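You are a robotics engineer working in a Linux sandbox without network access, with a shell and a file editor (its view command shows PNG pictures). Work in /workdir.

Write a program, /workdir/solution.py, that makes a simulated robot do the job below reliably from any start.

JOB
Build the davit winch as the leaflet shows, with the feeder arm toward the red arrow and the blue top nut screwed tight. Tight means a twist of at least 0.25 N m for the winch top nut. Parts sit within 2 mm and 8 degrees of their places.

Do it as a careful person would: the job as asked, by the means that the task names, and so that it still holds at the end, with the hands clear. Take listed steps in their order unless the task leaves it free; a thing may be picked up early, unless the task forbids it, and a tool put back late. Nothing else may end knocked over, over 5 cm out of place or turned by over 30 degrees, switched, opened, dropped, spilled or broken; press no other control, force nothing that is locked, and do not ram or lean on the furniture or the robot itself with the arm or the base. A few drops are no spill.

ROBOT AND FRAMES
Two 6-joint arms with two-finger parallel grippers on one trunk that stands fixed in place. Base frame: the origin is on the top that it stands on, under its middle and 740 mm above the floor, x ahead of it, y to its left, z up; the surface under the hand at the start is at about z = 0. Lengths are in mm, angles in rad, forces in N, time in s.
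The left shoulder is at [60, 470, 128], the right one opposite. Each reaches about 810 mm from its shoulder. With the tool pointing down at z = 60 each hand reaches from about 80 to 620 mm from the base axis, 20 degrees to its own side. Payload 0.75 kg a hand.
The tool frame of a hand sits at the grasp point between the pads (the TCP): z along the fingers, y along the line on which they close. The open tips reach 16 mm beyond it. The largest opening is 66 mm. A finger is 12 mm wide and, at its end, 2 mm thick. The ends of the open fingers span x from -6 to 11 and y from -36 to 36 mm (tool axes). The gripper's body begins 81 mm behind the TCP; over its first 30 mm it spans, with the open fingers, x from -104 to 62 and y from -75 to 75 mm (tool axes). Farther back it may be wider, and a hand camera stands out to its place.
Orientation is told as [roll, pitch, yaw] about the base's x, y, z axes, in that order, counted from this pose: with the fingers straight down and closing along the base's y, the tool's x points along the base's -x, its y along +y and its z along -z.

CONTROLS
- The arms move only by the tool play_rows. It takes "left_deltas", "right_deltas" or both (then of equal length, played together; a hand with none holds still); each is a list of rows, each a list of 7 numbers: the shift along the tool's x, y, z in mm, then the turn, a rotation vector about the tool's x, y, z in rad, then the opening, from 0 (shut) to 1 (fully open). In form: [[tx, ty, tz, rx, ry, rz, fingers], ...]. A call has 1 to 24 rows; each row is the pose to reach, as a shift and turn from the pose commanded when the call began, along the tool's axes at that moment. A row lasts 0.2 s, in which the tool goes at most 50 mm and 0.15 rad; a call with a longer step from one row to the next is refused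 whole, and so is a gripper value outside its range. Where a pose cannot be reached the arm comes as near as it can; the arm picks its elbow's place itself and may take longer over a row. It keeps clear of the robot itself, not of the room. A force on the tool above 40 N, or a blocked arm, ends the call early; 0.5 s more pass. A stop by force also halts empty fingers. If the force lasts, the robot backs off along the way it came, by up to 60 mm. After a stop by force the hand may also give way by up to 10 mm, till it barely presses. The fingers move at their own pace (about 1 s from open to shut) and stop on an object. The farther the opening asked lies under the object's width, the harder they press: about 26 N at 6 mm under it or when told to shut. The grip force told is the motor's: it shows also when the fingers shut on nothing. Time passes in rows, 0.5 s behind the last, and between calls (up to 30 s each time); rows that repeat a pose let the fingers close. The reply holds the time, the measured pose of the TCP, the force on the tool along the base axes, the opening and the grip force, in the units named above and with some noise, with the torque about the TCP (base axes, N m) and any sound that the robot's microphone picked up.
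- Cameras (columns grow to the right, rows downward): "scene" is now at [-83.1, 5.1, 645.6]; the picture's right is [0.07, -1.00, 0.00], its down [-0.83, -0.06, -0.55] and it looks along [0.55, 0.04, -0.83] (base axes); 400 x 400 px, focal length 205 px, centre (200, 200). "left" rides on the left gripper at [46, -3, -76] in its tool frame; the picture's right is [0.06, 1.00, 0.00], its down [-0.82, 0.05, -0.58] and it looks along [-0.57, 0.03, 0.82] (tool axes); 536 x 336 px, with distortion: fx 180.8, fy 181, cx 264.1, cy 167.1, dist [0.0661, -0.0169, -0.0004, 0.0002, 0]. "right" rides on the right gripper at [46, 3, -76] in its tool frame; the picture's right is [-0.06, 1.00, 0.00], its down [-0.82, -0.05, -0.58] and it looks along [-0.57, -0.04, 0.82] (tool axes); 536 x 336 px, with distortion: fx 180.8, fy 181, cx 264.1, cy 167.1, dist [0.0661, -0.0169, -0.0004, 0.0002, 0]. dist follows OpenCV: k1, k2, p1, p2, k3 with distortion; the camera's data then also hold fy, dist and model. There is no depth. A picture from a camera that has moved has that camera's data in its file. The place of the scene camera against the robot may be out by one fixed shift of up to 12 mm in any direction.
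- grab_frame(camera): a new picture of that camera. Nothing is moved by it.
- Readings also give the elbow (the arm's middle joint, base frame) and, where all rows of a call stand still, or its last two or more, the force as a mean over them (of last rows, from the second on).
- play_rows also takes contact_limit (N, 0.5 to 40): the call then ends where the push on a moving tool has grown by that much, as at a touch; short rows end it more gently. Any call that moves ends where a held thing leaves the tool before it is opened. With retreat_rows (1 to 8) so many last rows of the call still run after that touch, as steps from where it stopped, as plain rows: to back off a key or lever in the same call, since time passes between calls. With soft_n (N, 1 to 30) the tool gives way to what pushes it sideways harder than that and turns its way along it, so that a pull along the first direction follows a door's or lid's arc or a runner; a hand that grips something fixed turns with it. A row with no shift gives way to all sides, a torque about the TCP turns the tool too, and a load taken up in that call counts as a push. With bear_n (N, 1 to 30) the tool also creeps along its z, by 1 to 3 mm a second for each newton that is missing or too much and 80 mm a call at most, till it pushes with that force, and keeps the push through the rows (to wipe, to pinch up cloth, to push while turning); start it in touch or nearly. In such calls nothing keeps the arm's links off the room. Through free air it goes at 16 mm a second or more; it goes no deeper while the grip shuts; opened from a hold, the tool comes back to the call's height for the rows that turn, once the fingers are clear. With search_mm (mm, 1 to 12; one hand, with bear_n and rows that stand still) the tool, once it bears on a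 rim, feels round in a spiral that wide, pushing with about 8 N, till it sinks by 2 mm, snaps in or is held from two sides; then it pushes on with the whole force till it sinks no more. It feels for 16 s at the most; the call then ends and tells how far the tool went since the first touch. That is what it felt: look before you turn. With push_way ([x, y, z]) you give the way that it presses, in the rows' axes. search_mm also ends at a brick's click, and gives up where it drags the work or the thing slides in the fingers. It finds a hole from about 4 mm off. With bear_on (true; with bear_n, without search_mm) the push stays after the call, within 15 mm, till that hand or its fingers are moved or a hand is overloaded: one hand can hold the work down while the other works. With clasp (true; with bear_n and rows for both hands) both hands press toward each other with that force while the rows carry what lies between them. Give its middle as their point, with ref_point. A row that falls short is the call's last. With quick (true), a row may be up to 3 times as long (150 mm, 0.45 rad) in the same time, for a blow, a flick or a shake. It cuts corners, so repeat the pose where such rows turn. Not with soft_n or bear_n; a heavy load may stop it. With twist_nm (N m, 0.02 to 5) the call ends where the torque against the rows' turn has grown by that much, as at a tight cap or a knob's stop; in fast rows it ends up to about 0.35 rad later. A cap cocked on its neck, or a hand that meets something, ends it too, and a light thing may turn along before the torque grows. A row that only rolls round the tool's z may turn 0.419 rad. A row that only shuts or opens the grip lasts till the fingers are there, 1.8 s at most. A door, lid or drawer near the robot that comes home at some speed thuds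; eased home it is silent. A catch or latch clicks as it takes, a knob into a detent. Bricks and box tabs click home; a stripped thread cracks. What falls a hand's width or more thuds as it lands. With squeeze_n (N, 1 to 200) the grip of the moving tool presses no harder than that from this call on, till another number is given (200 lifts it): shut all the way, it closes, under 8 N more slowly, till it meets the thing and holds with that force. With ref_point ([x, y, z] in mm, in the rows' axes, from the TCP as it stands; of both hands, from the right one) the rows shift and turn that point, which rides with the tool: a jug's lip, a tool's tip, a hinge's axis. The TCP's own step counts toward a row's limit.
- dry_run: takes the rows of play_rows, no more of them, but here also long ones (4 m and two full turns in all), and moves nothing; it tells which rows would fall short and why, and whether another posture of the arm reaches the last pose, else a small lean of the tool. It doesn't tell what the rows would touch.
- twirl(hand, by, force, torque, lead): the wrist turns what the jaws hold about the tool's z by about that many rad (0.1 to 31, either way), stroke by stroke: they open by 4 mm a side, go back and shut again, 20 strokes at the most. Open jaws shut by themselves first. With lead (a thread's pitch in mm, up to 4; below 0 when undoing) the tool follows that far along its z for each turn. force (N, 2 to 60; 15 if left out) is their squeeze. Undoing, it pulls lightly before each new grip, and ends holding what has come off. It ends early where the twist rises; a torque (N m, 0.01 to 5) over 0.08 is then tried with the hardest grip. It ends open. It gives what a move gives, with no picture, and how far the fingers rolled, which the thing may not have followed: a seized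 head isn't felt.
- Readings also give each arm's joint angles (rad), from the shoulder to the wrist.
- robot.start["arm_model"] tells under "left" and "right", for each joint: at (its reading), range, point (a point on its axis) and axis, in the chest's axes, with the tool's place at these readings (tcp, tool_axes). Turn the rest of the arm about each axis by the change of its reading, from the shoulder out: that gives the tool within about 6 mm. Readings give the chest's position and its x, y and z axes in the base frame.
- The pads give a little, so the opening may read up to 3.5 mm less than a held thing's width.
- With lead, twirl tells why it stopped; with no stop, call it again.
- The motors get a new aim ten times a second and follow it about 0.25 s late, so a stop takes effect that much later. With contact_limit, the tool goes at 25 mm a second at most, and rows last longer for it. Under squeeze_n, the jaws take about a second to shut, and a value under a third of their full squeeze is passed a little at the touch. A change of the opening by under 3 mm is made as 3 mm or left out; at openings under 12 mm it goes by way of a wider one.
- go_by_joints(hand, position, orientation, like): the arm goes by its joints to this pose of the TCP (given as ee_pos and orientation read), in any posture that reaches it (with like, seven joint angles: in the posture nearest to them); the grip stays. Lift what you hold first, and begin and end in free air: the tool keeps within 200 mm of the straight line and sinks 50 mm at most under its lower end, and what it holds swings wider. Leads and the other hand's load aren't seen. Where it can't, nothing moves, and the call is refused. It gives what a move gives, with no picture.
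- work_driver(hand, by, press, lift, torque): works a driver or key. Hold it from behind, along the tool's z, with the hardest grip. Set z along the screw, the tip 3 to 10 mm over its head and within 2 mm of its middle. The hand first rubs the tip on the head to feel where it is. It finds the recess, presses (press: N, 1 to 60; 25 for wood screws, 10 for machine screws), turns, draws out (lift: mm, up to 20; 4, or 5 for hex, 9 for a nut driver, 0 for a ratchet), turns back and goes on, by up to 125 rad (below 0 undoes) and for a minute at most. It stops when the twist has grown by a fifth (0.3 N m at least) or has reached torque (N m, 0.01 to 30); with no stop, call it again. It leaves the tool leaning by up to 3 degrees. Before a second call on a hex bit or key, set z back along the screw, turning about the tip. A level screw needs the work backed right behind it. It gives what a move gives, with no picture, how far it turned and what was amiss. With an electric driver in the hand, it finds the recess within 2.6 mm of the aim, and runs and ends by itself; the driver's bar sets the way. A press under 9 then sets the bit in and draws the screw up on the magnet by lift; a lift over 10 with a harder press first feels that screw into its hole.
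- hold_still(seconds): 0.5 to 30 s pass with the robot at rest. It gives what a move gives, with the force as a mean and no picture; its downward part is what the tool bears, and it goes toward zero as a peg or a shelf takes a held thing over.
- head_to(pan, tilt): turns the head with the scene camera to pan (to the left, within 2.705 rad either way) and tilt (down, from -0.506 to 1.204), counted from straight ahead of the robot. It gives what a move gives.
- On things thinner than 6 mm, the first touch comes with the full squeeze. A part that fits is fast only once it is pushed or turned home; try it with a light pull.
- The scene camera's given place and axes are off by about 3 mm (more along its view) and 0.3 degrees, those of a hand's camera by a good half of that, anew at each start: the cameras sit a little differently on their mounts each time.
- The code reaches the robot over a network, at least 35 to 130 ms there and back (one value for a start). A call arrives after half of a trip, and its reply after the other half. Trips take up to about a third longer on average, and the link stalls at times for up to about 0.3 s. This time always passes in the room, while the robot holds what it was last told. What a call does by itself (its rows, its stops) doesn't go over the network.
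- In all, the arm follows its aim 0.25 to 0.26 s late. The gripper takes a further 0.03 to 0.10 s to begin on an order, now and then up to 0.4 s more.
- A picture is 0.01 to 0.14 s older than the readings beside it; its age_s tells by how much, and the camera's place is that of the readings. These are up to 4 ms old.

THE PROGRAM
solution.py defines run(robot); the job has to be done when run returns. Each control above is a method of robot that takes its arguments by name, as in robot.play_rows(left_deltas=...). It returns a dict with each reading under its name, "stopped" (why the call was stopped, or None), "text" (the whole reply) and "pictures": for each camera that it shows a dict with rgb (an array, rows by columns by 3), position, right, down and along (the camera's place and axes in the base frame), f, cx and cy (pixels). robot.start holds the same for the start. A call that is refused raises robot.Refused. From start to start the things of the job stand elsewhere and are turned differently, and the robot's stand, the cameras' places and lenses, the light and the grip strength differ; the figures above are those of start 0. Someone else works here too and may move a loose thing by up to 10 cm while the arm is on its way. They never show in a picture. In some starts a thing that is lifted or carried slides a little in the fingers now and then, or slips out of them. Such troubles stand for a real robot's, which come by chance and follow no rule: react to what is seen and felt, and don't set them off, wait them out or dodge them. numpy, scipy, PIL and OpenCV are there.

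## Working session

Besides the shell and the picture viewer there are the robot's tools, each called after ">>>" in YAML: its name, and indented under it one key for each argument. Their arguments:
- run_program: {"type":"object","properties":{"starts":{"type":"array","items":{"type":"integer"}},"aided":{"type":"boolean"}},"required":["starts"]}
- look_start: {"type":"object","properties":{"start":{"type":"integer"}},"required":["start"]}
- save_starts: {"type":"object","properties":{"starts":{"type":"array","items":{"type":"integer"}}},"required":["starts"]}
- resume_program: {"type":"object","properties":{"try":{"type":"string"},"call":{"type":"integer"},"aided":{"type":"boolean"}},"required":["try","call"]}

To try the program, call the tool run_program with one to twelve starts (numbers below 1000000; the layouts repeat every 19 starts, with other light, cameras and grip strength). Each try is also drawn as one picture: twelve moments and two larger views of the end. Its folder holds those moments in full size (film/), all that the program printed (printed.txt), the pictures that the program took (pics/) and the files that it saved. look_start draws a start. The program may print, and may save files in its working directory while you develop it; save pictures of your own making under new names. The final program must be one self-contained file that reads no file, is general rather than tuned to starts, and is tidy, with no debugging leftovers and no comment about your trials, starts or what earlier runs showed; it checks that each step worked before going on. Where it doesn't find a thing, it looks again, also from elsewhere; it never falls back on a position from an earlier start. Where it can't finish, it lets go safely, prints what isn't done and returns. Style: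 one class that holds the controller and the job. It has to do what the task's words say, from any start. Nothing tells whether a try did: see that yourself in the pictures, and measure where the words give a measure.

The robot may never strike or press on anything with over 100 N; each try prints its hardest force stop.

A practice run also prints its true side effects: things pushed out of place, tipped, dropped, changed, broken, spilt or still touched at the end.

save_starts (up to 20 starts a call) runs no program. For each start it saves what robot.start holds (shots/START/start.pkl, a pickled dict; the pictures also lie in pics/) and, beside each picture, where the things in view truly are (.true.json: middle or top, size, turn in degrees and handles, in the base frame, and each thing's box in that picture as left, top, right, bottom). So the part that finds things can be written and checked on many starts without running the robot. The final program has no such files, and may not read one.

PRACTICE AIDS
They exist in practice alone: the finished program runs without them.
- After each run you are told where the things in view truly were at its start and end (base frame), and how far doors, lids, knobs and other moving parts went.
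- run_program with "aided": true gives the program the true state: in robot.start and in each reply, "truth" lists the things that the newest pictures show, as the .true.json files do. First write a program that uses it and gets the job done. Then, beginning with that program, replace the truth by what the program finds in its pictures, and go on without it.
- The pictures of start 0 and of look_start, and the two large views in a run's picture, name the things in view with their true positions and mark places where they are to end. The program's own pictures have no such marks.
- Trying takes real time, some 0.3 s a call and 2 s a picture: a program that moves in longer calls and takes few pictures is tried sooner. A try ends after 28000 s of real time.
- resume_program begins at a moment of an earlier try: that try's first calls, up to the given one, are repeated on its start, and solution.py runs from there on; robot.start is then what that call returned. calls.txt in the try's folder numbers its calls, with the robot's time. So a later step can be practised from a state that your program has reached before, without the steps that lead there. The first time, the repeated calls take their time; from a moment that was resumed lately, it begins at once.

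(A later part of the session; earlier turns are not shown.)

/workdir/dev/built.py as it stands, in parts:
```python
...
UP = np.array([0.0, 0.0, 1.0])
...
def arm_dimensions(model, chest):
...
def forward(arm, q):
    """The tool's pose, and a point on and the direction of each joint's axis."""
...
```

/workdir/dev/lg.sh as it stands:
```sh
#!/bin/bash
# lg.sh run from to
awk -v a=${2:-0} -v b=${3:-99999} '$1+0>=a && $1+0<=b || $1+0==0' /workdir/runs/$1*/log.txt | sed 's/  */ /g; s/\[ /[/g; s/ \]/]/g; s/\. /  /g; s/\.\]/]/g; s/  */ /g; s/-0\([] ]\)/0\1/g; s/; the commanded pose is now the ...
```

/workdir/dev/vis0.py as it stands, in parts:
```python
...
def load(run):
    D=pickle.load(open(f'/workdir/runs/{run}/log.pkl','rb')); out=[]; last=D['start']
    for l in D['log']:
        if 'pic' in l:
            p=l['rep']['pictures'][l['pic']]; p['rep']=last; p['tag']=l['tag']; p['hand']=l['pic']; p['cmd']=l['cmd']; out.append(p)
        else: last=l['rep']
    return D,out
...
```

```bash
cd /workdir; W=170 dev/lg.sh 014_start1/ 28 135 2>/dev/null || true; sed -i 's#/workdir/runs/$1\*/log.txt#/workdir/runs/$1/log.txt#' dev/lg.sh; W=170 dev/lg.sh 014_start1 28 135 | grep -v ' part 0\|found'
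```

```text
 28 81 travel left [390 480 300] miss [-3.2 -0.4 -0.2]
 29 84 travel right [154 -213 85] miss [4 -0.6 1]
 31 86 straight z 53.4 miss [2.1 0.2 0.8] [0 -0.5 0] F [-1.2, 0.8, 4.0]
 31 86 nudge z 42.4 miss [2.2 0.2 0.8] [0 -0.5 0]
 33 88 nudge z 28.9 miss [-0.2 -0.7 0.5] [-0.1 -0.3 -0.1]
 35 90 nudge z 24.9 miss [-0.1 0 1.2] [-0.2 -0.3 0.4]
 37 92 gap 0 -> 8.6 20.9
 38 93 straight z 51.7 miss [0.4 -0.8 0.7] [-0.2 -0.4 0.3] F [0.9, -0.6, -6.5]
 39 93 watch ['0.72/26', '1.00/37'] dgrip [-1.4 0.5 1.7] [0.2 2.6 0] off [-333.6 -66.4 23.9] [0.1 2.6 -0.6] | ped none 0.00
 40 97 travel right [317 94 96] miss [0.1 -1.8 -2.6]
 41 97 watch ['0.95/35', '0.92/34'] dgrip [0 0 0] [0 0 0] off [-0.6 -2.5 27.4] [0 0.4 0.2] | ped 0.83/129 odd 1.9 d [0.2 -0.5 -1.6]
 42 99 lower 53.2 -> 52.0 [-0.9 -1.8] [-0.2 0.8 0.1] F [-2 -7 1]
 43 99 watch ['0.95/35', '0.78/29'] dgrip [0 0 0] [0 0 0] off [0.2 -2.3 15.5] [-0.2 0.7 0.1] | ped 0.85/120 odd 1.2 d [-0.1 0 -0.3]
 44 101 lower 48.7 -> 48.3 [-1 0.7] [-0.2 0.7 0.1] F [-2 -9 1]
 45 101 watch ['0.95/35', '0.78/29'] dgrip [0 0 0] [0 0 0] off [-0.1 -0.3 12] [-0.2 0.7 0] | ped 0.81/110 odd 0.9 d [0.1 -0.1 -0.2]
 46 102 lower 45.2 -> 46.5 [0.5 1.9] [0.1 0.1 0.2] F [1 1 5]
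 47 102 watch ['0.95/35', '0.78/29'] dgrip [0 0 0] [0 0 0] off [1.4 1.3 10.1] [0 0.1 0.1] | ped 0.84/108 odd 0.6 d [0.1 -0.1 0]
 48 104 lower 38.2 -> 38.9 [0.8 0.3] [0.1 -0.4 0.2] F [2 8 2]
 49 104 watch ['0.90/19', '0.90/19'] dgrip [0 0 0] [0 0 0] off [1.9 -0.3 2.2] [0.2 -0.5 0.3] | ped 0.72/86 odd 0.7 d [-0.1 -0.1 -0.3]
 50 106 lower 33.5 -> 36.0 [0.9 0.4] [0.3 -0.7 0.5] F [4 11 5]
 52 107 watch ['0.84/16', '0.94/17'] dgrip [0 0 0] [0 0 0] off [2 -0.2 0] [0.3 -0.7 0.6] | ped 0.77/91 odd 1.3 d [0.3 0.1 0]
 53 109 gap 15.5 -> 15.6 0.0
 54 110 straight z 88.8 miss [1 -1.9 -12.8] [-1.2 -0.1 -0.3] F [1.0, 1.7, -6.3]
 55 110 PUT pawl ('0.91', array([0.4, -0.1, 0])) ped 0.80/105 odd 0.7 d [-0.2 0 -0.3]
 55 110 SNAP 01
 55 110 PLAN pawl right cost 0.0 tilt 10.0 yaw 58.4 58.4 to [118 -89 9] 4.4s
 56 119 travel right [201 -253 85] miss [2.8 3.7 4.7]
 58 121 straight z 52.7 miss [1.2 0.5 0.9] [0.2 -0.6 -0.4] F [-0.1, -0.2, 2.1]
 58 121 nudge z 40.9 miss [1.3 0.6 0.9] [0.2 -0.6 -0.4]
 60 123 nudge z 27.4 miss [1.7 -0.9 0.4] [0 -0.4 -0.5]
 62 125 nudge z 23.4 miss [0.3 0.2 1.2] [0.3 -0.2 -0.6]
 64 127 gap 0 -> 8.6 21.3
 65 128 straight z 51.1 miss [0.5 1.1 1.9] [0.3 -0.6 -0.1] F [1.3, 0.9, -7.5]
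 66 128 watch ['0.97/32', '1.00/31'] dgrip [-0.5 -0.1 -0.1] [0 -0.2 0] off [-332.8 -161.2 -10.3] [0 -1 0.8] | ped 0.79/72 odd 0.3 d [0.1 0 0.1]
 67 131 travel right [116 -90 61] miss [1.5 -0.4 -2.1]
 68 131 watch ['1.00/33', '1.00/32'] dgrip [0 0 0] [0 0 0] off [1.1 -2.1 22.6] [-0.4 0.1 -0.3] | ped none 1.00
 69 133 lower 15.0 -> 13.7 [-2.4 -0.7] [-0.3 0.2 0.3] F [0 1 5]
 70 133 watch ['0.94/31', '0.97/31'] dgrip [0 0 0] [0 0 0] off [-1.9 -1.4 4.3] [-0.2 0.3 0.3] | ped none 0.96
 71 135 lower 6.5 -> 9.0 [-2.6 0.3] [0 0.6 -0.7] F [-1 -7 12]
 73 135 watch ['0.88/29', '1.00/32'] dgrip [0 0 0] [0 0 0] off [-2 -0.3 -0.1] [0.1 0.6 -0.7] | ped none 1.00
 74 137 gap 23.5 -> 23.5 0.0
 75 138 straight z 61.2 miss [0.3 -1.9 -5.1] [-0.6 0 0.1] F [0.5, 0.6, -6.9]
 76 138 PUT pawl ('0.86', array([-1.8, -0.4, 0])) ped 0.90/53 odd 0.7 d [-0.3 -0.1 -0.3]
 76 138 PLAN pawl right cost 4.6 tilt 36.0 yaw -121.6 58.7 to [377 49 36] 0.4s
 76 138 FAIL 1 Setback('no free way')
 77 141 gap 31.5 -> 31.7 0.0
 78 142 straight z 86.8 miss [-0.1 -0.2 -1.7] [-0.2 0.1 0.3] F [-0.6, 2.0, -6.1]
 78 142 SNAP 02
 78 142 PLAN axle left cost 1.5 tilt 28.0 yaw -70.0 -74.8 to [377 101 36] 2.4s
 79 149 travel right [390 -480 300] miss [-2.4 3.6 4.3]
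 80 154 travel left [291 -75 97] miss [-1.3 0.4 0.8]
 82 156 straight z 65.2 miss [0.4 -0.5 0] [0.4 -0.5 0] F [0.5, -0.8, 3.9]
 82 156 nudge z 53.6 miss [0.5 -0.4 -0.1] [0.4 -0.5 0]
 84 158 nudge z 33.0 miss [-0.8 0.2 -0.1] [-0.1 0.3 0.8]
 86 159 nudge z 29.0 miss [1.4 1.1 -0.8] [0.7 -0.8 -0.2]
 88 161 gap 0 -> 7.0 20.9
 89 163 straight z 63.8 miss [2.5 1.5 -8.9] [1.1 -0.1 0.3] F [0.1, -2.6, -6.6]
 90 163 watch ['0.86/19', '1.00/22'] dgrip [-0.7 0 -0.2] [0 -0.2 0] off [134.9 -114.6 15.7] [0.9 -0.8 -44.8] | ped none 1.00
 91 167 travel left [375 104 100] miss [-1.3 -1.1 1.4]
 92 167 watch ['0.82/18', '0.80/20'] dgrip [0 0 0] [0 0 0] off [-1.1 -2.7 34.6] [-0.1 -0.1 -0.1] | ped 0.85/143 odd 2.4 d [0.6 -1.9 -0.9]
 93 169 lower 55.2 -> 57.2 [-0.5 -0.8] [0.1 0 0.6] F [0 0 3]
 94 169 watch ['0.82/18', '0.95/21'] dgrip [0 0 0] [0 0 0] off [-1 -0.7 20.9] [0 0.1 0.6] | ped 0.84/133 odd 1.0 d [0.2 -0.1 -0.3]
 95 171 lower 50.7 -> 48.1 [-0.8 2] [1.2 0.1 0] F [0 0 3]
 96 171 watch ['0.77/17', '0.86/19'] dgrip [0 0 0] [0 0 0] off [-1.5 2.2 12.1] [1.1 0.2 0] | ped 0.88/112 odd 0.7 d [0 0.1 -0.2]
 97 172 lower 40.2 -> 41.6 [0.7 -1] [0.4 -0.3 0.5] F [1 -2 4]
 98 172 watch ['0.71/10', '0.61/11'] dgrip [0 0 0] [0 0 0] off [0.2 -0.8 5.5] [0.3 -0.3 0.5] | ped 0.89/101 odd 0.6 d [0.1 -0.1 0]
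 99 174 lower 33.5 -> 36.1 [0.7 -0.9] [0.3 -0.3 0.5] F [1 -2 7]
 101 175 watch ['0.75/6', '0.57/4'] dgrip [0 0 0] [0 0 0] off [0.2 -0.8 0.2] [0.2 -0.3 0.5] | ped 0.89/85 odd 0.6 d [0.1 0 0]
 102 177 gap 14 -> 13.9 0.1
 103 178 straight z 91.5 miss [0.2 -0.5 -1.6] [0.2 0.1 -0.2] F [1.3, -0.5, -6.6]
 104 178 PUT axle ('0.78', array([0 , -0.3, 0])) ped 0.86/122 odd 0.3 d [-0.1 0 -0.1]
 104 178 SNAP 03
 104 178 PLAN axle right cost 1.2 tilt 20.0 yaw 30.0 65.2 to [326 49 36] 1.8s
 105 184 travel left [390 480 300] miss [-2.8 -1.2 -1.3]
 106 188 travel right [333 -121 97] miss [0.5 0.9 2.7]
 108 190 straight z 65.0 miss [-1.3 0.3 1.4] [0 0.2 0.4] F [0.0, 0.2, 4.6]
 108 190 nudge z 53.2 miss [-1.4 0.3 1.3] [0 0.2 0.4]
 110 192 nudge z 32.6 miss [-1.7 0.1 0.1] [0.1 0.2 0.5]
 112 194 nudge z 28.6 miss [-0.5 -0.9 -0.1] [-0.3 0.1 -0.2]
 114 195 gap 0 -> 7.0 21.2
 115 197 straight z 64.3 miss [1.3 -0.4 -0.8] [-0.2 -0.1 -0.3] F [1.2, 0.3, -7.1]
 116 197 watch ['0.95/21', '0.95/19'] dgrip [-0.7 0 0.1] [0 -0.4 0] off [-22.5 -223.8 -3.5] [0.1 -0.4 4.7] | ped none 1.00
 117 201 travel right [325 48 101] miss [-3.4 1.9 -3.1]
 118 201 watch ['1.00/22', '0.95/19'] dgrip [0 0 0] [0 0 0] off [-0.9 3.3 30.4] [-0.2 0.2 0.8] | ped 0.93/134 odd 1.1 d [0.1 0.1 -0.6]
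 119 203 lower 55.2 -> 54.8 [-2 0.8] [-0.1 0.3 0] F [-1 0 2]
 120 203 watch ['0.95/21', '0.95/18'] dgrip [0 0 0] [0 0 0] off [-1.4 0.4 18.7] [0 0.2 0] | ped 0.88/99 odd 0.9 d [0.1 -0.2 0.2]
 121 204 lower 50.7 -> 51.7 [-0.1 -1.1] [-0.2 -0.3 -0.3] F [2 3 4]
 122 204 watch ['0.73/16', '0.76/16'] dgrip [0 0 0] [0 0 0] off [0.7 -1.5 15.4] [-0.2 -0.3 -0.3] | ped 0.93/101 odd 0.6 d [0 0.1 -0.1]
 123 206 lower 47.2 -> 45.9 [-1.9 -1.2] [-0.3 0.2 0.2] F [1 0 5]
 124 206 watch ['0.95/21', '0.75/18'] dgrip [0 0 0] [0 0 0] off [-1.4 -1.4 9.7] [-0.2 0.1 0.2] | ped 0.92/95 odd 0.6 d [0.1 0 -0.1]
 125 208 lower 40.2 -> 39.8 [-0.4 0.3] [-0.1 0 0.1] F [-3 -5 3]
 126 208 watch ['1.00/12', '1.00/11'] dgrip [0 0 0] [0 0 0] off [0.4 0.1 3.8] [-0.1 0 0.2] | ped 0.89/87 odd 0.9 d [0 -0.2 -0.1]
 127 210 lower 33.5 -> 36.9 [0 0.5] [0.2 0.3 -0.3] F [-4 -8 6]
 128 211 lower 30.0 -> 36.9 [0.1 0.6] [-0.1 0.2 0.3] F [-9 -15 7]
 129 212 lower 26.0 -> 33.8 [2.6 2.1] [0.7 -1.4 0.2] F [1 3 18]
 131 213 watch ['0.22/2', '0.89/8'] dgrip [-1 -0.1 -1.2] [-0.1 2 0.1] off [3.6 1.9 -0.6] [-0.2 0.5 0] | ped 0.87/80 odd 0.6 d [-0.1 0.2 -0.1]
 132 215 gap 14 -> 13.9 0.1
 133 216 straight z 90.1 miss [0.5 0 -8.8] [-0.8 0.4 0.1] F [1.7, 1.9, -6.3]
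 134 216 PUT axle ('0.88', array([0.6, 0.1, 0])) ped 0.86/99 odd 0.4 d [-0.1 -0.1 0]
 134 216 SNAP 04
 134 216 PLAN large gear left cost 1.6 tilt 36.0 yaw -47.9 -115.6 to [377 101 45] 1.1s
 135 223 travel right [390 -480 300] miss [-2.9 1.6 3.3]
```

```bash
cd /workdir; cat > dev/l1.py <<'E'
from off import *
def loadl(run):
    out=[]; f=open(f'/workdir/runs/{run}/lags.pkl','rb')
    while True:
        try: out.append(Record(**pickle.load(f)))
        except EOFError: return out
if __name__=='__main__':
    np.set_printoptions(precision=0,suppress=True,linewidth=200)
    for r in loadl(sys.argv[1]):
        if int(sys.argv[2])<=r.n<=int(sys.argv[3]):
            f=lambda v:' '.join('%4d'%round(x) for x in v*1000)
            print('%3d'%r.n,r.arm[0],int(r.learn),'want',f(np.clip(r.path[-1]-r.q0,-.999,.999)),'| miss',f(r.q-r.path[-1]),'| lag',f(r.q-r.c),'|',f(r.lags[:,1]),f(r.lags[:,2]))
E
cd dev; python3 l1.py 014_start1 29 135
```

```text
 29 r 1 want  999 -148  999 -856 -838  999 | miss  -11   -2    2  -16   -2    3 | lag  -10   17   -1  -19    5    4 |   18    3    6   -3
 31 r 1 want   11  108   49 -134  -95  192 | miss   -4    1   -1  -12    3    4 | lag   -5    4   -3  -17    9    6 |   18    3    6   -2
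 33 r 1 want   12   47   20  -61  -39   92 | miss    0    2    0  -14    8   12 | lag   -2    5   -2  -21   14   14 |   18    3    6   -3
 35 r 1 want    0   17    0  -12  -10   23 | miss   -3   -4    2  -10   -2   -4 | lag   -5    0    0  -20    6    1 |   18    4    6   -2
 38 r 1 want    0  -58  -20   93   39 -115 | miss    3   -3    2   -5    6   -2 | lag   -3   15    8  -12    4    3 |   18    2    6   -2
 40 r 1 want -312  886 -999  423  189 -822 | miss   -2   -1   10    1   -4   -3 | lag    1    1    7  -11    4    1 |   16    2    7   -2
 42 r 1 want    0   18    0    5  -15    6 | miss   -1    3    3  -10    1    5 | lag    0    4   10  -18    8    9 |   16    2    7    2
 44 r 1 want    6    6    0  -12   -2   22 | miss   -1    2   -3    7    1  -11 | lag   -3    5    7   -5    8   -7 |   16    3    7    2
 46 r 1 want    0    0   12   -8  -17   14 | miss    1    3   -7   -2    1   -1 | lag   -3    8   -5  -12    8    0 |   16    3    7    2
 48 r 0 want    0    0   30  -21  -29   27 | miss   -2    3   -4   -5   -2    4 | lag   -4   11   -6  -15    5    5 |   16    3    7   -1
 50 r 0 want    0    0   14    0  -12    5 | miss   -2    0   -3   -5   -5    0 | lag   -6   11   -4  -21    2    1 |   16    3    7   -1
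 54 r 1 want    0  -30  -33   37   52  -51 | miss    0   20    4  -13   -1   11 | lag    0   36   11  -22   -1   16 |   16    3    7   -1
 56 r 1 want -301 -983  999  618   66 -999 | miss    3   -6   -7   -8   -9    5 | lag    6   16   -9  -19   -2   12 |   22    3    9   -1
 58 r 1 want   -8   85   67   16 -128  -35 | miss    4   -4    2  -13   -8   18 | lag    7   -2   -3  -25   -2   25 |   19    3    9   -5
 60 r 1 want    0   38   23   14  -50  -22 | miss   -6    1    0   -9   -6    9 | lag    1    2   -5  -24   -2   19 |   19    1    9   -4
 62 r 1 want   11   14    6    0  -15    8 | miss   -5   -6    1    5   -2    0 | lag   -7   -5   -3  -20    0    1 |   19    1    9   -4
 65 r 1 want    0  -42  -24   -2   66    2 | miss    6   -7    0  -11   -4   15 | lag    0   12   10  -22   -5   16 |   19   -2    9   -4
 67 r 1 want  482  364 -464 -112  137  569 | miss   -1    7   -3   -7    3    8 | lag   -4    5    7  -18    3    9 |   16   -2    9   -4
 69 r 1 want    0   27   28   10  -62   -8 | miss    4    1    5  -11   -1    9 | lag    0    3    1  -28    1   21 |   16    2    8   -4
 71 r 0 want    0   19    0    0  -20    5 | miss   -1   -7    0    8   10    7 | lag   -1   -5    1  -20   12    9 |   16    2    8   -2
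 75 r 1 want    0  -48  -33    8   80  -12 | miss   -1    9    7   -2   -6   -1 | lag   -1   24   15  -21   -6   13 |   16    2    8   -2
 78 r 1 want    0  -51  -47    8   97  -12 | miss   -1    4    1    3   -1   -7 | lag   -1   24   13  -16   -3    6 |   20    2   12   -2
 79 r 1 want -999 -281 -409  101  629 -533 | miss    0  -15    4   19   -3   -6 | lag    3    6   16    0   -5    6 |   22    2   12   -2
 80 l 1 want -999  760 -301  -27 -750   61 | miss   -3   -3    1    6    4    0 | lag   -1   -7   -3    8    7   -2 |   11   -5   10   -4
 82 l 1 want    3   34   56  -10  -93    7 | miss   -4    4   -8   17    7  -12 | lag    0   -2  -11   20   11  -13 |   11   -6   10   -4
 84 l 1 want    0   22   34    0  -61   -6 | miss    1   -1    1  -16    0    3 | lag    1   -5   -6    4    6    8 |   11   -4   10   -7
 86 l 1 want    0    7    0    8   -8   10 | miss    0    1   -1   11    4    1 | lag    1   -3   -7    6    9   -1 |   11   -5   10   -7
 89 l 1 want    0  -32  -29    2   61   -2 | miss    2   18   -6   13    5   -8 | lag   -2   28    4   10    3   -5 |   11   -5   10   -7
 91 l 1 want  398 -361  439 -340   -5  686 | miss   -6   -3   -1   11    1  -14 | lag   -4   -7   -8   17    6  -15 |   17   -5    7   -7
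 93 l 1 want    0   15   34    0  -53    7 | miss    2   -1   -5  -13   12    4 | lag   -2   -7  -13    4   17    0 |   17   -6    7   -7
 95 l 1 want    0   13    0    5   -6    8 | miss   -1    0    6    8    1   -2 | lag   -2   -6   -7    5    9   -5 |   17   -6    7  -10
 97 l 0 want    0   12   16  -21  -41   18 | miss   -2    0   -5    0    4   -6 | lag   -4   -6  -15    8   12  -10 |   17   -6    7  -10
 99 l 0 want    0   17    0    0   -4    9 | miss    1   -9    9  -12  -13    7 | lag   -3  -15   -5   -4   -5    3 |   17   -6    7  -10
103 l 1 want    0  -38  -35   31   69  -40 | miss   -1    6   -5    2    3    0 | lag    0   23    2   -1    2    5 |   17   -6    7  -10
105 l 1 want  791 -453 -214  331  861 -728 | miss    4   -9   14  -13   -3    3 | lag    5   11    4  -16   -4    8 |   20   -6    5  -10
106 r 1 want  999  383  279 -225 -754  593 | miss    2    0   -9   -2   10    3 | lag   -2    2  -11  -14   12    6 |   16    2   14   -2
108 r 1 want   -1   51   56  -19 -106   27 | miss    1   -4    0    8    4  -12 | lag   -2   -2   -7   -4    8   -9 |   16    2   14   -6
110 r 1 want    0   37   30  -14  -67   22 | miss    0    1    1   -3   -2    0 | lag   -1    1   -6  -13    3    1 |   16    0   14   -6
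112 r 1 want    0   10    0   -6   -6   11 | miss    0    1   -1   -8    4   10 | lag   -1    2   -7  -19    8   11 |   16    1   14   -6
115 r 1 want    0  -44  -30   20   72  -26 | miss   -1    4   -2   -7    1    8 | lag    1   19   12  -23   -1   19 |   16    1   14   -6
117 r 1 want  121  380 -754  244  337 -647 | miss    6    7   -4   -1    3   -7 | lag    3    8  -10  -19    8    6 |   18    1   13   -6
119 r 1 want   -5    0   39    0  -45    5 | miss    1    2   -2    2    3    2 | lag    4   10  -10  -17    9    5 |   18    5   13   -8
121 r 1 want    0    0   15   -4  -24    1 | miss   -2    0   -3   -3    4    3 | lag    2   10  -12  -15   10    6 |   18    5   13   -9
123 r 1 want    0    8    0    9   -3   -8 | miss   -1   -3   10   -3   -4   -3 | lag    2    2   -2  -21    3    8 |   18    5   13  -10
125 r 0 want    0   11    0    4  -12    0 | miss    1   -1    3   -4   -5    2 | lag    3    4    2  -23    1   11 |   18    5   13  -10
127 r 0 want    0   11    0    0   -3    3 | miss   -2   -4   -3    7    1    1 | lag    1    1   -2  -16    8    4 |   18    5   13  -10
128 r 0 want    0   12    0   -2   -4   -8 | miss    1  -12   -1   -2    4   -1 | lag    2   -7   -3  -13   11   10 |   18    5   13  -10
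129 r 0 want    0    0   40    0  -51    2 | miss    0   -9   -6    0   -4    0 | lag    2  -16  -16  -13    2    2 |   18    5   13  -10
133 r 1 want    0  -24  -44   -1   68    1 | miss   -1   19   -8    0    5   -2 | lag    0   37    5  -16    3    6 |   18    5   13  -10
135 r 1 want -999 -821  391  -10  575   25 | miss   -2  -14    5   10   -1   -5 | lag    2    9   -5   -2   -3   -2 |   24    5    9  -10
```

```bash
cd /workdir/dev; cat > l2.py <<'E'
from l1 import *
S=pickle.load(open('/workdir/shots/0/start.pkl','rb'))
arms={h:arm_dimensions(S['arm_model'][h],np.array([0,0,128.])) for h in('left','right')}
def loads(a,q):
    tool,points,axes=forward(a,q)
    places=[(points[1]+points[2])/2,(points[2]+points[3])/2,(points[3]+tool[:3,3])/2]; L=np.zeros(6)
    for place,(m,j) in zip(places,[(0.8,2),(0.7,4),(1.0,6)]): L[:j]-=m*(np.cross(place-points,UP)*-axes).sum(1)[:j]*-1
    return L/[1,600,400,100,100,100]
def data(runs):
    D=[]
    for run in runs:
        for r in loadl(run):
            if not(r.ok and r.learn): continue
            p=np.vstack([r.q0,r.path]); moved=np.zeros(6); last=r.q0
            for q in r.path:
                going=abs(q-last)>(0.0015 if len(r.path)>1 else 1e-5); st=np.where(going,q-last,0); moved=np.where(st*moved<0,st,moved+st); last=np.where(going,q,last)
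            D.append(Record(key=run[-3:]+r.arm[0],moved=moved,lag=(r.q-r.c)*1000,L=loads(arms[r.arm],r.q),held=r.held,q=r.q,dq=r.q-r.q0,big=len(r.path)>3,n=r.n))
    return D
if __name__=='__main__':
  np.set_printoptions(precision=1,suppress=True,linewidth=200)
  D=data([d.split('/')[-1] for d in sorted(glob.glob('/workdir/runs/014*'))])
  for j in range(6):
    print('joint',j,'load range',np.percentile([d.L[j] for d in D],[5,95]).round(2)*10)
    for key in sorted({d.key for d in D}):
        E=[d for d in D if d.key==key and abs(d.moved[j])>.006 and d.held!='drum']
        if len(E)<25: continue
        X=np.array([[1,-np.sign(d.moved[j]),d.L[j],-np.sign(d.moved[j])*abs(d.L[j])] for d in E]); y=np.array([d.lag[j] for d in E])
        b=np.linalg.solve(X.T@X+.02*np.eye(4),X.T@y); r=y-X@b; big=np.array([d.big for d in E])
        b0=np.linalg.lstsq(X[:,:2],y,rcond=None)[0]
        print('  ',key,len(E),b,'rms %.1f (small %.1f big %.1f) plain %.1f'%(r.std(),r[~big].std(),r[big].std(),(y-X[:,:2]@b0).std()))
E
python3 l2.py
```

```text
joint 0 load range [0. 0.]
   rt3r 29 [-0.7  3.7  0.   0. ] rms 8.0 (small 14.9 big 4.6) plain 8.0
   rt4l 26 [ 2.2 -1.4  0.   0. ] rms 4.3 (small 0.0 big 4.2) plain 4.3
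joint 1 load range [ 6.6 15.4]
   rt0l 41 [-7.6  3.4 13.5  8.3] rms 3.0 (small 2.7 big 3.3) plain 4.9
   rt1l 38 [-15.5   7.9  18.7   5.8] rms 2.0 (small 1.8 big 2.2) plain 5.7
   rt1r 53 [-1.   0.4 13.  10.2] rms 4.2 (small 2.7 big 5.8) plain 6.9
   rt3l 32 [-4.  -3.6 11.1 13.1] rms 4.0 (small 4.3 big 3.5) plain 6.6
   rt3r 68 [-7.8  7.3 17.1  4.9] rms 4.6 (small 5.2 big 3.5) plain 7.3
   rt4l 42 [0.1 4.6 4.6 8.1] rms 8.3 (small 10.9 big 5.8) plain 8.6
   rt8l 53 [-18.   10.5  22.3   2.1] rms 7.8 (small 6.9 big 8.2) plain 9.2
joint 2 load range [ 8.  11.1]
   rt0l 44 [ -3.7 -13.2   1.7  19.9] rms 5.2 (small 4.3 big 6.0) plain 5.3
   rt1l 30 [-15.5  -8.2  16.1  13.8] rms 5.1 (small 3.1 big 5.4) plain 5.3
   rt1r 49 [ 3.   5.9 -1.1  0.8] rms 4.5 (small 3.4 big 5.5) plain 4.5
   rt3r 60 [  8.   18.1  -7.5 -12. ] rms 4.5 (small 4.5 big 4.2) plain 4.7
   rt4l 54 [ 24.5   6.5 -20.6   0.9] rms 6.4 (small 6.4 big 6.3) plain 6.5
   rt8l 55 [ -9.9  39.3  11.4 -31.9] rms 7.8 (small 7.0 big 9.0) plain 8.2
   t14l 27 [-25.7 -13.5  27.3  21.9] rms 7.8 (small 8.0 big 6.6) plain 8.0
joint 3 load range [-2.3  4.1]
   rt0l 26 [-3.2  0.6  0.7 35.1] rms 7.9 (small 6.5 big 8.8) plain 8.6
   rt1l 28 [  6.1   8.4 -11.  -17.9] rms 8.5 (small 6.7 big 8.4) plain 9.5
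   rt1r 42 [-14.1   2.8  -7.2  -1.1] rms 6.7 (small 5.2 big 7.7) plain 6.8
   rt3l 29 [-0.4  2.7 26.  13.5] rms 10.3 (small 6.6 big 10.7) plain 11.8
   rt3r 53 [-11.9   3.1   1.4   7. ] rms 6.2 (small 5.1 big 6.8) plain 6.3
   rt4l 34 [  1.5   7.8   9.  -17.8] rms 10.8 (small 9.5 big 11.3) plain 11.0
   rt8l 33 [  9.    8.8 -14.8  -7.6] rms 10.3 (small 8.7 big 11.7) plain 10.4
joint 4 load range [-2.2  5.3]
   rt0l 46 [ 1.8  3.4 14.3 -0.1] rms 4.2 (small 4.0 big 4.3) plain 4.8
   rt1l 36 [0.9 0.6 8.4 6.7] rms 4.0 (small 3.6 big 3.4) plain 4.8
   rt1r 53 [1.6 2.6 4.3 2.1] rms 4.2 (small 3.8 big 4.7) plain 4.3
   rt3l 26 [ 2.4  2.7  5.3 -5.9] rms 3.9 (small 3.2 big 4.3) plain 4.0
   rt3r 67 [ 4.7  4.7  1.3 -5.1] rms 4.4 (small 4.4 big 4.0) plain 4.5
   rt4l 53 [-2.5  5.3 13.1 -2.5] rms 4.7 (small 5.4 big 3.9) plain 5.1
   rt8l 62 [-0.1  3.2  0.4 -0.9] rms 4.7 (small 4.6 big 4.8) plain 4.7
   t14l 26 [  8.7   1.2 -65.6  42.9] rms 4.9 (small 4.5 big 4.9) plain 6.4
joint 5 load range [-0.  0.]
   rt0l 26 [ 0.5  4.  -0.  -0. ] rms 4.9 (small 4.9 big 4.7) plain 4.9
   rt1l 36 [-0.1  2.6  0.   0. ] rms 6.3 (small 5.7 big 6.3) plain 6.3
   rt1r 46 [ 6.9  3.3  0.  -0. ] rms 6.0 (small 6.5 big 5.2) plain 6.0
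   rt3l 28 [-1.9  3.8 -0.  -0. ] rms 8.4 (small 6.2 big 7.6) plain 8.4
   rt3r 56 [ 3.2  4.1 -0.  -0. ] rms 5.9 (small 5.3 big 6.3) plain 5.9
   rt4l 33 [ 2.1  4.2  0.  -0. ] rms 5.8 (small 4.6 big 6.0) plain 5.8
   rt8l 36 [-3.5  3.   0.  -0. ] rms 5.5 (small 6.2 big 4.5) plain 5.5
```

```bash
cd /workdir; cat > dev/sum.sh <<'E'
#!/bin/bash
W=${W:-150} /workdir/dev/lg.sh $1 ${2:-0} ${3:-9999} | grep -v ' part [01]\|found\|watch\|nudge\|travel\|straight\| gap \|SNAP\| ped [0n].*odd.*\]$\|ped none 0.00$' 
E
chmod +x dev/sum.sh; dev/sum.sh 014_start1 135; dev/lg.sh 014_start1 135 | grep PUT | cut -c1-70; echo; dev/sum.sh 014_start0 30
```

```text
 149 245 lower 76.6 -> 78.7 [1.9 1.4] [0.7 0.2 0.1] F [-3 2 2]
 151 247 lower 72.1 -> 71.4 [0.7 1.1] [0.5 0.6 -0.5] F [-5 4 0]
 153 249 lower 68.6 -> 70.9 [1.9 0] [0.1 0.5 -0.4] F [0 1 3]
 155 251 lower 61.6 -> 60.4 [1.8 0.2] [0.3 0.3 0] F [1 0 3]
 157 253 lower 51.2 -> 47.7 [0.2 -0.4] [0.1 0.6 0] F [-1 2 3]
 159 255 lower 42.7 -> 45.7 [1.6 0.6] [0.1 0.2 0] F [-6 5 7]
 164 259 PLAN large gear right cost 0.7 tilt 28.0 yaw 154.8 64.4 to [326 49 45] 1.2s
 180 289 lower 76.6 -> 75.4 [1 -1] [0 -0.5 -0.1] F [1 1 4]
 182 290 lower 72.1 -> 72.8 [0.4 -0.8] [0.3 -0.2 -0.1] F [1 2 4]
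 184 292 lower 68.6 -> 63.9 [2 -1.8] [-0.1 -0.9 -0.1] F [-1 -3 3]
 186 294 lower 61.6 -> 59.8 [1 -0.4] [0 -0.1 -0.3] F [2 2 4]
 188 296 lower 51.2 -> 49.0 [1 -0.8] [-0.2 -0.5 -0.2] F [1 2 4]
 190 298 lower 42.7 -> 45.6 [-1.2 0] [0.4 0.7 -0.3] F [3 4 10]
 195 302 PLAN small gear left cost 6.7 tilt 44.0 yaw -65.7 -131.0 to [377 101 55] 0.7s
 210 331 lower 76.6 -> 77.7 [2.4 0.2] [0.7 -0.2 0] F [0 1 3]
 212 332 lower 72.1 -> 71.4 [1 -0.4] [0.5 0.3 -0.3] F [-3 2 2]
 214 334 lower 68.6 -> 66.6 [2 0.6] [0.8 0.3 0.2] F [4 -3 2]
 216 336 lower 61.6 -> 62.3 [1.9 -0.4] [0.4 0 0] F [0 0 4]
 218 338 lower 52.7 -> 55.5 [1.8 0.1] [0.4 -0.2 0.3] F [-3 4 7]
 223 342 PLAN small gear right cost 3.8 tilt 20.0 yaw -0.5 65.4 to [326 49 55] 0.5s
 239 367 lower 76.6 -> 74.7 [0 0.3] [0.3 0.8 0] F [-7 -12 -2]
 241 368 lower 72.1 -> 72.5 [0.5 0.3] [0.3 0.7 0] F [3 3 4]
 243 370 lower 68.6 -> 71.4 [1.1 -0.1] [0.2 0.5 0] F [1 1 4]
 245 372 lower 61.6 -> 61.8 [-0.5 0.5] [0.2 0.6 0.1] F [1 1 5]
 247 373 lower 52.7 -> 55.5 [0.6 1] [0.2 -0.3 0.2] F [3 5 7]
 252 377 END wall 1366
 164 259 PUT large gear ('0.82', array([0.9, -0.3, 0])) ped 0.90/126 o
 195 302 PUT large gear ('0.80', array([-1.2, 0.7, 0])) ped 0.90/111 o
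 223 342 PUT small gear ('0.89', array([1.3, -0.8, 0])) ped 0.89/124 o
 252 377 PUT small gear ('0.83', array([1.1, 0 , 0])) ped 0.95/105 odd

 31 97 PLAN thrust ring left cost 0.7 tilt 20.0 yaw -150.0 -54.4 to [359 86 67] 2.1s
 45 122 lower 171.0 -> 170.6 [0.8 3.8] [0.4 0.5 -0.3] F [7 -11 3]
 47 124 lower 166.5 -> 166.8 [1.2 0.7] [-0.6 0.5 0.2] F [7 -8 2]
 49 126 lower 163.0 -> 163.3 [0.9 0.5] [-0.7 0.7 0.2] F [8 -10 2]
 51 128 lower 156.0 -> 156.0 [-0.7 1.3] [-0.1 0.5 -0.3] F [0 -1 5]
 53 130 lower 148.0 -> 147.3 [0.5 0.7] [0.4 -0.6 0.1] F [-2 2 1]
 55 131 lower 143.0 -> 141.4 [0.1 0.1] [0.1 -0.5 0.2] F [0 0 4]
 57 133 lower 136.0 -> 137.5 [-0.2 0.7] [0.3 -0.1 0.2] F [1 -2 5]
 59 135 lower 72.8 -> 71.4 [-0.2 0.1] [0 -0.2 -0.1] F [1 -2 5]
 61 137 lower 64.3 -> 68.3 [-0.8 0.2] [-0.1 0.5 -0.5] F [0 1 14]
 62 138 lower 60.8 -> 68.3 [-0.9 0.1] [-0.3 0.6 -0.5] F [-1 2 17]
 63 140 lower 56.8 -> 68.2 [-1 0.1] [-0.7 0.7 -0.3] F [-5 5 21]
 68 144 PLAN bearing left cost 2.0 tilt 20.0 yaw -80.0 -54.4 to [359 86 74] 2.1s
 82 165 lower 171.0 -> 172.5 [-1.8 -0.1] [-1.1 0.1 -0.2] F [7 -8 4]
 84 167 lower 166.5 -> 167.4 [0.1 0] [-0.8 -0.2 0.2] F [0 1 4]
 86 169 lower 163.0 -> 161.8 [-2.3 1.7] [0.3 0.5 -0.2] F [-2 2 1]
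 88 171 lower 156.0 -> 158.1 [-0.8 -0.4] [-0.5 0.3 0.1] F [1 -1 5]
 90 172 lower 155.0 -> 155.4 [-0.3 -0.7] [-0.4 -0.2 -0.4] F [-1 0 3]
 92 174 lower 148.0 -> 148.7 [-1.2 -0.3] [-0.5 0.4 0.3] F [0 0 3]
 94 176 lower 146.5 -> 148.1 [-0.1 0.3] [-0.3 0.2 0] F [0 2 1]
 96 177 lower 143.0 -> 144.8 [-0.3 0.3] [0 0.1 -0.3] F [-2 2 1]
 98 179 lower 136.0 -> 135.2 [-0.5 -0.7] [-0.5 0 -0.2] F [2 -2 5]
 100 182 lower 80.4 -> 79.2 [0 -0.6] [-0.3 0.1 0.1] F [3 -2 4]
 102 184 lower 71.9 -> 76.2 [-0.5 -1.5] [-0.9 0.2 -0.5] F [-5 7 -1]
 103 186 lower 68.4 -> 75.4 [-0.5 -2.1] [-0.5 0.3 -0.1] F [-6 6 6]
 104 187 lower 64.4 -> 75.0 [-0.3 -2.3] [-1.1 0 -0.1] F [-1 2 18]
 109 191 PLAN spacer right cost 4.8 tilt 28.0 yaw -170.0 65.6 to [359 86 90] 2.2s
 125 222 lower 171.0 -> 164.5 [0.5 0.8] [0.9 -1 -0.2] F [13 22 4]
 127 224 lower 156.0 -> 153.1 [1 0.2] [0.7 -0.6 -0.1] F [12 20 4]
 129 226 lower 148.0 -> 152.8 [0.5 -0.3] [0.4 -0.3 -0.1] F [10 17 6]
 131 236  {'bear_n': 5,  'search_mm': 3} |  3 (right hand): it sank and bears again, or is held from two sides | 
 131 236 FELT [1.8 1.6 -60.8] level 91.8 F [5.6, 8.6, 4.2]
 133 238 lower 87.5 -> 91.9 [-0.5 0.2] [0.1 0.4 -0.4] F [11 17 2]
 134 240 lower 84.0 -> 91.9 [-0.5 0.3] [-0.3 1.6 -0.5] F [8 14 4]
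 135 241 lower 80.0 -> 91.8 [-1.4 0.4] [-0.4 1.9 -0.5] F [-7 -12 11]
 140 246 PLAN bearing left cost 2.1 tilt 10.0 yaw -100.0 -54.4 to [359 86 99] 2.3s
 141 253 FAIL 11 Setback('no free way')
 143 256 PLAN drum left cost 0.0 tilt 10.0 yaw -30.0 -54.4 to [359 86 36] 1.5s
 157 276 lower 171.0 -> 166.5 [-0.3 1.1] [0.6 0.6 -0.1] F [14 -19 5]
 159 278 lower 163.0 -> 160.2 [0 0.7] [0.5 0.2 0.4] F [15 -20 3]
 161 279 lower 156.0 -> 154.3 [-0.1 0.7] [0.4 0 0.1] F [13 -19 4]
 163 282 lower 90.0 -> 89.2 [-2.2 -2.2] [-0.2 0.4 -0.2] F [12 -16 -2]
 165 283 lower 85.5 -> 87.3 [-1.9 0.1] [0.1 0.1 0.1] F [12 -15 -1]
 167 285 lower 82.0 -> 79.4 [-2.4 1.3] [0.3 0.1 -0.3] F [10 -13 -2]
 169 287 lower 75.0 -> 75.9 [-1.9 0.9] [0.1 -0.2 0.1] F [10 -13 -2]
 171 289 lower 42.0 -> 39.0 [-0.5 -0.3] [0.3 0.3 -0.2] F [2 -3 9]
 173 291 lower 33.5 -> 38.7 [0.4 -1.9] [-0.1 0.1 -0.2] F [2 -3 14]
 174 292 lower 30.0 -> 37.8 [0.9 -2.2] [-0.5 -0.2 -0.5] F [-1 2 19]
 175 294 lower 26.0 -> 33.4 [2.4 -2.6] [-0.5 -1 -0.6] F [0 0 26]
 180 298 PLAN jaw left cost 0.7 tilt 28.0 yaw -40.0 -54.4 to [359 86 115] 0.8s
 194 316 lower 171.0 -> 172.8 [-2.7 -0.5] [-0.4 0.4 -0.1] F [1 -1 5]
 196 318 lower 166.5 -> 168.9 [-0.3 -0.2] [-0.1 -0.2 -0.2] F [1 -1 4]
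 198 320 lower 163.0 -> 163.6 [-1 -1] [-0.4 0.2 0.3] F [1 1 2]
 200 322 lower 156.0 -> 156.8 [-0.2 0.5] [0.2 -0.1 -0.3] F [1 1 5]
 202 324 lower 148.0 -> 147.3 [0 -0.4] [0 0 0.4] F [2 -2 4]
 204 326 lower 143.0 -> 145.3 [-0.3 -0.8] [0 -0.1 0.2] F [0 0 4]
 206 327 lower 136.0 -> 136.9 [-0.9 -0.2] [0 -0.3 -0.1] F [1 -2 5]
 208 329 lower 121.0 -> 124.5 [-0.7 -0.3] [-0.3 -0.4 0.3] F [2 -4 6]
 210 331 lower 112.5 -> 118.0 [-0.2 -1] [-0.5 -0.7 0.2] F [0 0 13]
 211 332 lower 109.0 -> 118.0 [-0.2 -1] [-0.4 -0.7 0.6] F [-6 9 9]
 212 334 lower 105.0 -> 117.9 [0 -1.1] [-0.7 -1.1 0.7] F [-4 5 20]
 217 339 PLAN jaw left cost 1.5 tilt 36.0 yaw -40.0 -64.4 to [359 86 128] 0.9s
 221 345 FAIL 14 Setback('the part is not where it was')
 223 349 END wall 1491
```

```bash
cd /workdir; W=260 dev/sum.sh 014_start4 30; dev/sum.sh 014_start14 28
```

```text
 45 132 PLAN feeder arm left cost 0.1 tilt 10.0 yaw -5.4 -5.4 to [362 68 142] 0.7s
 59 154 lower 171.0 -> 172.6 [1.3 -0.2] [-0.1 -0.2 0.3] F [8 -12 3]
 61 156 lower 166.5 -> 167.2 [0.1 -0.3] [-0.2 0.2 0] F [8 -13 3]
 63 157 lower 163.0 -> 162.5 [-0.1 0.8] [-0.1 0.2 -0.2] F [8 -13 2]
 65 160 lower 156.0 -> 154.5 [0.1 0.9] [-0.3 -0.1 -0.1] F [3 -5 -2]
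 67 162 lower 148.0 -> 152.4 [1.3 0] [-0.7 0.1 -0.1] F [6 -12 4]
 69 180  {'bear_n': 5,  'search_mm': 3} | stopped: None | 
 70 181  {'contact_limit': 0.5} |  2 (left hand): the force on the tool changed by as much as was asked; the commanded pose now lies on the row's line, as far along as the tool got | 
 70 181 FELT [0.4 1 -0.9] level 152.0 F [-1.0, 1.0, -1.1]
 74 185 lower 163.0 -> 166.8 [-1.3 0.6] [-0.1 0.7 -0.5] F [-5 8 -3]
 76 187 lower 158.5 -> 160.2 [-0.3 0.4] [0.5 0.4 0.1] F [-4 10 -4]
 78 189 lower 155.0 -> 154.6 [0.6 -1.3] [0.1 0.2 0.3] F [2 -2 3]
 80 191 lower 148.0 -> 152.4 [0.9 -1.5] [-0.1 0.4 0.1] F [3 -5 12]
 82 208  {'bear_n': 5,  'search_mm': 3} | stopped: None | 
 83 209  {'contact_limit': 0.5} |  2 (left hand): the force on the tool changed by as much as was asked; the commanded pose now lies on the row's line, as far along as the tool got | 
 83 209 FELT [0.3 2.2 -1] level 151.5 F [4.3, -6.5, 2.1]
 87 213 lower 163.0 -> 164.7 [-0.3 1.7] [-0.1 0.7 -0.1] F [-2 4 -2]
 89 215 lower 158.5 -> 160.8 [-0.1 0.7] [0.3 0.5 0.3] F [0 0 1]
 91 217 lower 155.0 -> 158.5 [0.2 0.7] [0.7 0.4 0.3] F [-6 10 -4]
 93 219 lower 148.0 -> 150.9 [0.3 -0.7] [-0.2 0.3 0] F [2 -4 12]
 97 223 lower 163.0 -> 163.6 [-0.7 0.5] [-0.5 0.6 -0.1] F [7 -12 2]
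 99 225 lower 158.5 -> 157.0 [0.5 -0.1] [-0.9 0.4 0] F [8 -12 2]
 101 227 lower 155.0 -> 153.7 [0.6 -0.8] [-1.1 0.4 -0.6] F [5 -7 -2]
 103 229 lower 148.0 -> 153.0 [0.8 -0.5] [-1.2 0.5 0] F [0 0 2]
 105 247  {'bear_n': 5,  'search_mm': 3} | stopped: None | 
 106 248  {'contact_limit': 0.5} |  2 (left hand): the force on the tool changed by as much as was asked; the commanded pose now lies on the row's line, as far along as the tool got | 
 106 248 FELT [2.1 0.7 -2.5] level 150.8 F [-1.8, 3.2, -2.8]
 109 250 FAIL 15 Setback('the part does not go in')
 111 253 PLAN spindle left cost 3.3 tilt 10.0 yaw -80.0 -55.4 to [362 68 76] 2.0s
 127 275 lower 171.0 -> 170.6 [0.2 -0.5] [0 0 0] F [12 -16 7]
 129 277 lower 166.5 -> 166.5 [-0.1 0.7] [0.1 0 0] F [10 -14 6]
 131 279 lower 163.0 -> 164.6 [0.2 0] [-0.1 0 -0.1] F [8 -11 4]
 133 281 lower 156.0 -> 156.2 [1.6 -0.6] [-0.5 -0.6 0] F [8 -10 2]
 135 283 lower 81.5 -> 82.9 [1.1 -0.6] [-0.4 0 -0.1] F [12 -14 2]
 137 285 lower 73.0 -> 75.1 [1.2 -1.2] [-0.8 -0.1 -0.2] F [11 -14 4]
 142 289 PLAN top nut left cost 2.1 tilt 36.0 yaw -19.5 -139.5 to [93 -93 9] 2.0s
 157 314 lower 15.0 -> 15.2 [0.7 3] [0.8 -0.1 0.3] F [0 -2 4]
 159 316 lower 6.5 -> 8.1 [-0.1 2.5] [0.7 0 0.1] F [2 -2 7]
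 164 320 PLAN top nut left cost 2.8 tilt 0.0 yaw -79.5 -49.5 to [362 68 159] 0.5s
 173 333  {} |  4 (left hand): the force on the tool passed its limit at 40 N (the readings are from after the stop) | the left upper arm leant on something, up to 38 N
 186 348 lower 182.5 -> 180.0 [0.4 -0.2] [-0.8 -0.2 -0.2] F [8 -10 4]
 188 349 lower 178.0 -> 176.8 [0.7 0] [-0.8 -0.3 0.1] F [7 -11 4]
 190 351 lower 174.5 -> 173.3 [0.6 0.2] [-0.8 -0.1 -0.3] F [7 -8 4]
 192 353 lower 167.5 -> 168.4 [1.2 1.3] [-0.7 -0.3 -0.1] F [6 -9 4]
 194 355 lower 156.5 -> 158.1 [0.1 1.3] [-0.8 -0.1 0.3] F [7 -9 6]
 197 390 CALL twirl {'hand': 'left', 'by': 25, 'force': 15, 'torque': 0.4, 'lead': 2} | stopped: the force on the tool changed by as much as was asked | stopped: the force on the tool changed by as much as was asked; the commanded pose is now the measured one
 201 394 END wall 1514
 41 92 lower 171.0 -> 168.4 [-0.1 0.5] [0.1 -0.1 0.1] F [8 -12 0]
 43 94 lower 166.5 -> 166.7 [0 0.1] [0 -0.2 0] F [9 -14 2]
 45 95 lower 163.0 -> 165.0 [0 0.3] [-0.1 -0.1 -0.1] F [8 -12 2]
 47 97 lower 156.0 -> 157.8 [0.3 0.3] [-0.2 -0.1 -0.1] F [7 -12 2]
 49 99 lower 155.0 -> 154.9 [0.4 0] [-0.3 -0.1 0] F [8 -12 1]
 51 100 lower 148.0 -> 148.7 [0.6 -0.3] [-0.4 0.1 0.1] F [8 -12 1]
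 53 102 lower 139.5 -> 143.0 [0.7 -0.2] [-0.7 0.1 0.2] F [9 -12 3]
 54 104 lower 136.0 -> 143.1 [0.7 -0.3] [-1.6 0.3 0] F [7 -10 7]
 55 105 lower 132.0 -> 142.2 [0.8 -0.4] [-1.7 0.2 -0.1] F [-6 8 12]
 60 109 PLAN spindle left cost 3.3 tilt 10.0 yaw -70.0 -54.8 to [354 76 76] 1.1s
 74 128 lower 171.0 -> 172.9 [-0.9 0.1] [-1.1 -0.8 0.1] F [12 -14 7]
 76 130 lower 166.5 -> 166.7 [-1.1 -1.4] [-1 -0.7 -0.2] F [9 -12 5]
 78 131 lower 163.0 -> 164.5 [-1.4 -2] [-1.1 -0.6 -0.4] F [9 -12 5]
 80 133 lower 156.0 -> 160.1 [-2.9 -3.1] [-1.2 -0.1 -0.1] F [11 -13 10]
 82 144  {'bear_n': 5,  'search_mm': 3} | stopped: None | 
 83 145  {'contact_limit': 0.5} |  2 (left hand): the force on the tool changed by as much as was asked; the commanded pose now lies on the row's line
 83 145 FELT [4.4 0.9 -85.2] level 74.9 F [6.3, -8.0, 7.5]
 85 147 lower 73.0 -> 74.5 [1.4 -3.1] [-1.3 -0.3 -0.2] F [6 -7 7]
 92 155 END wall 611
```

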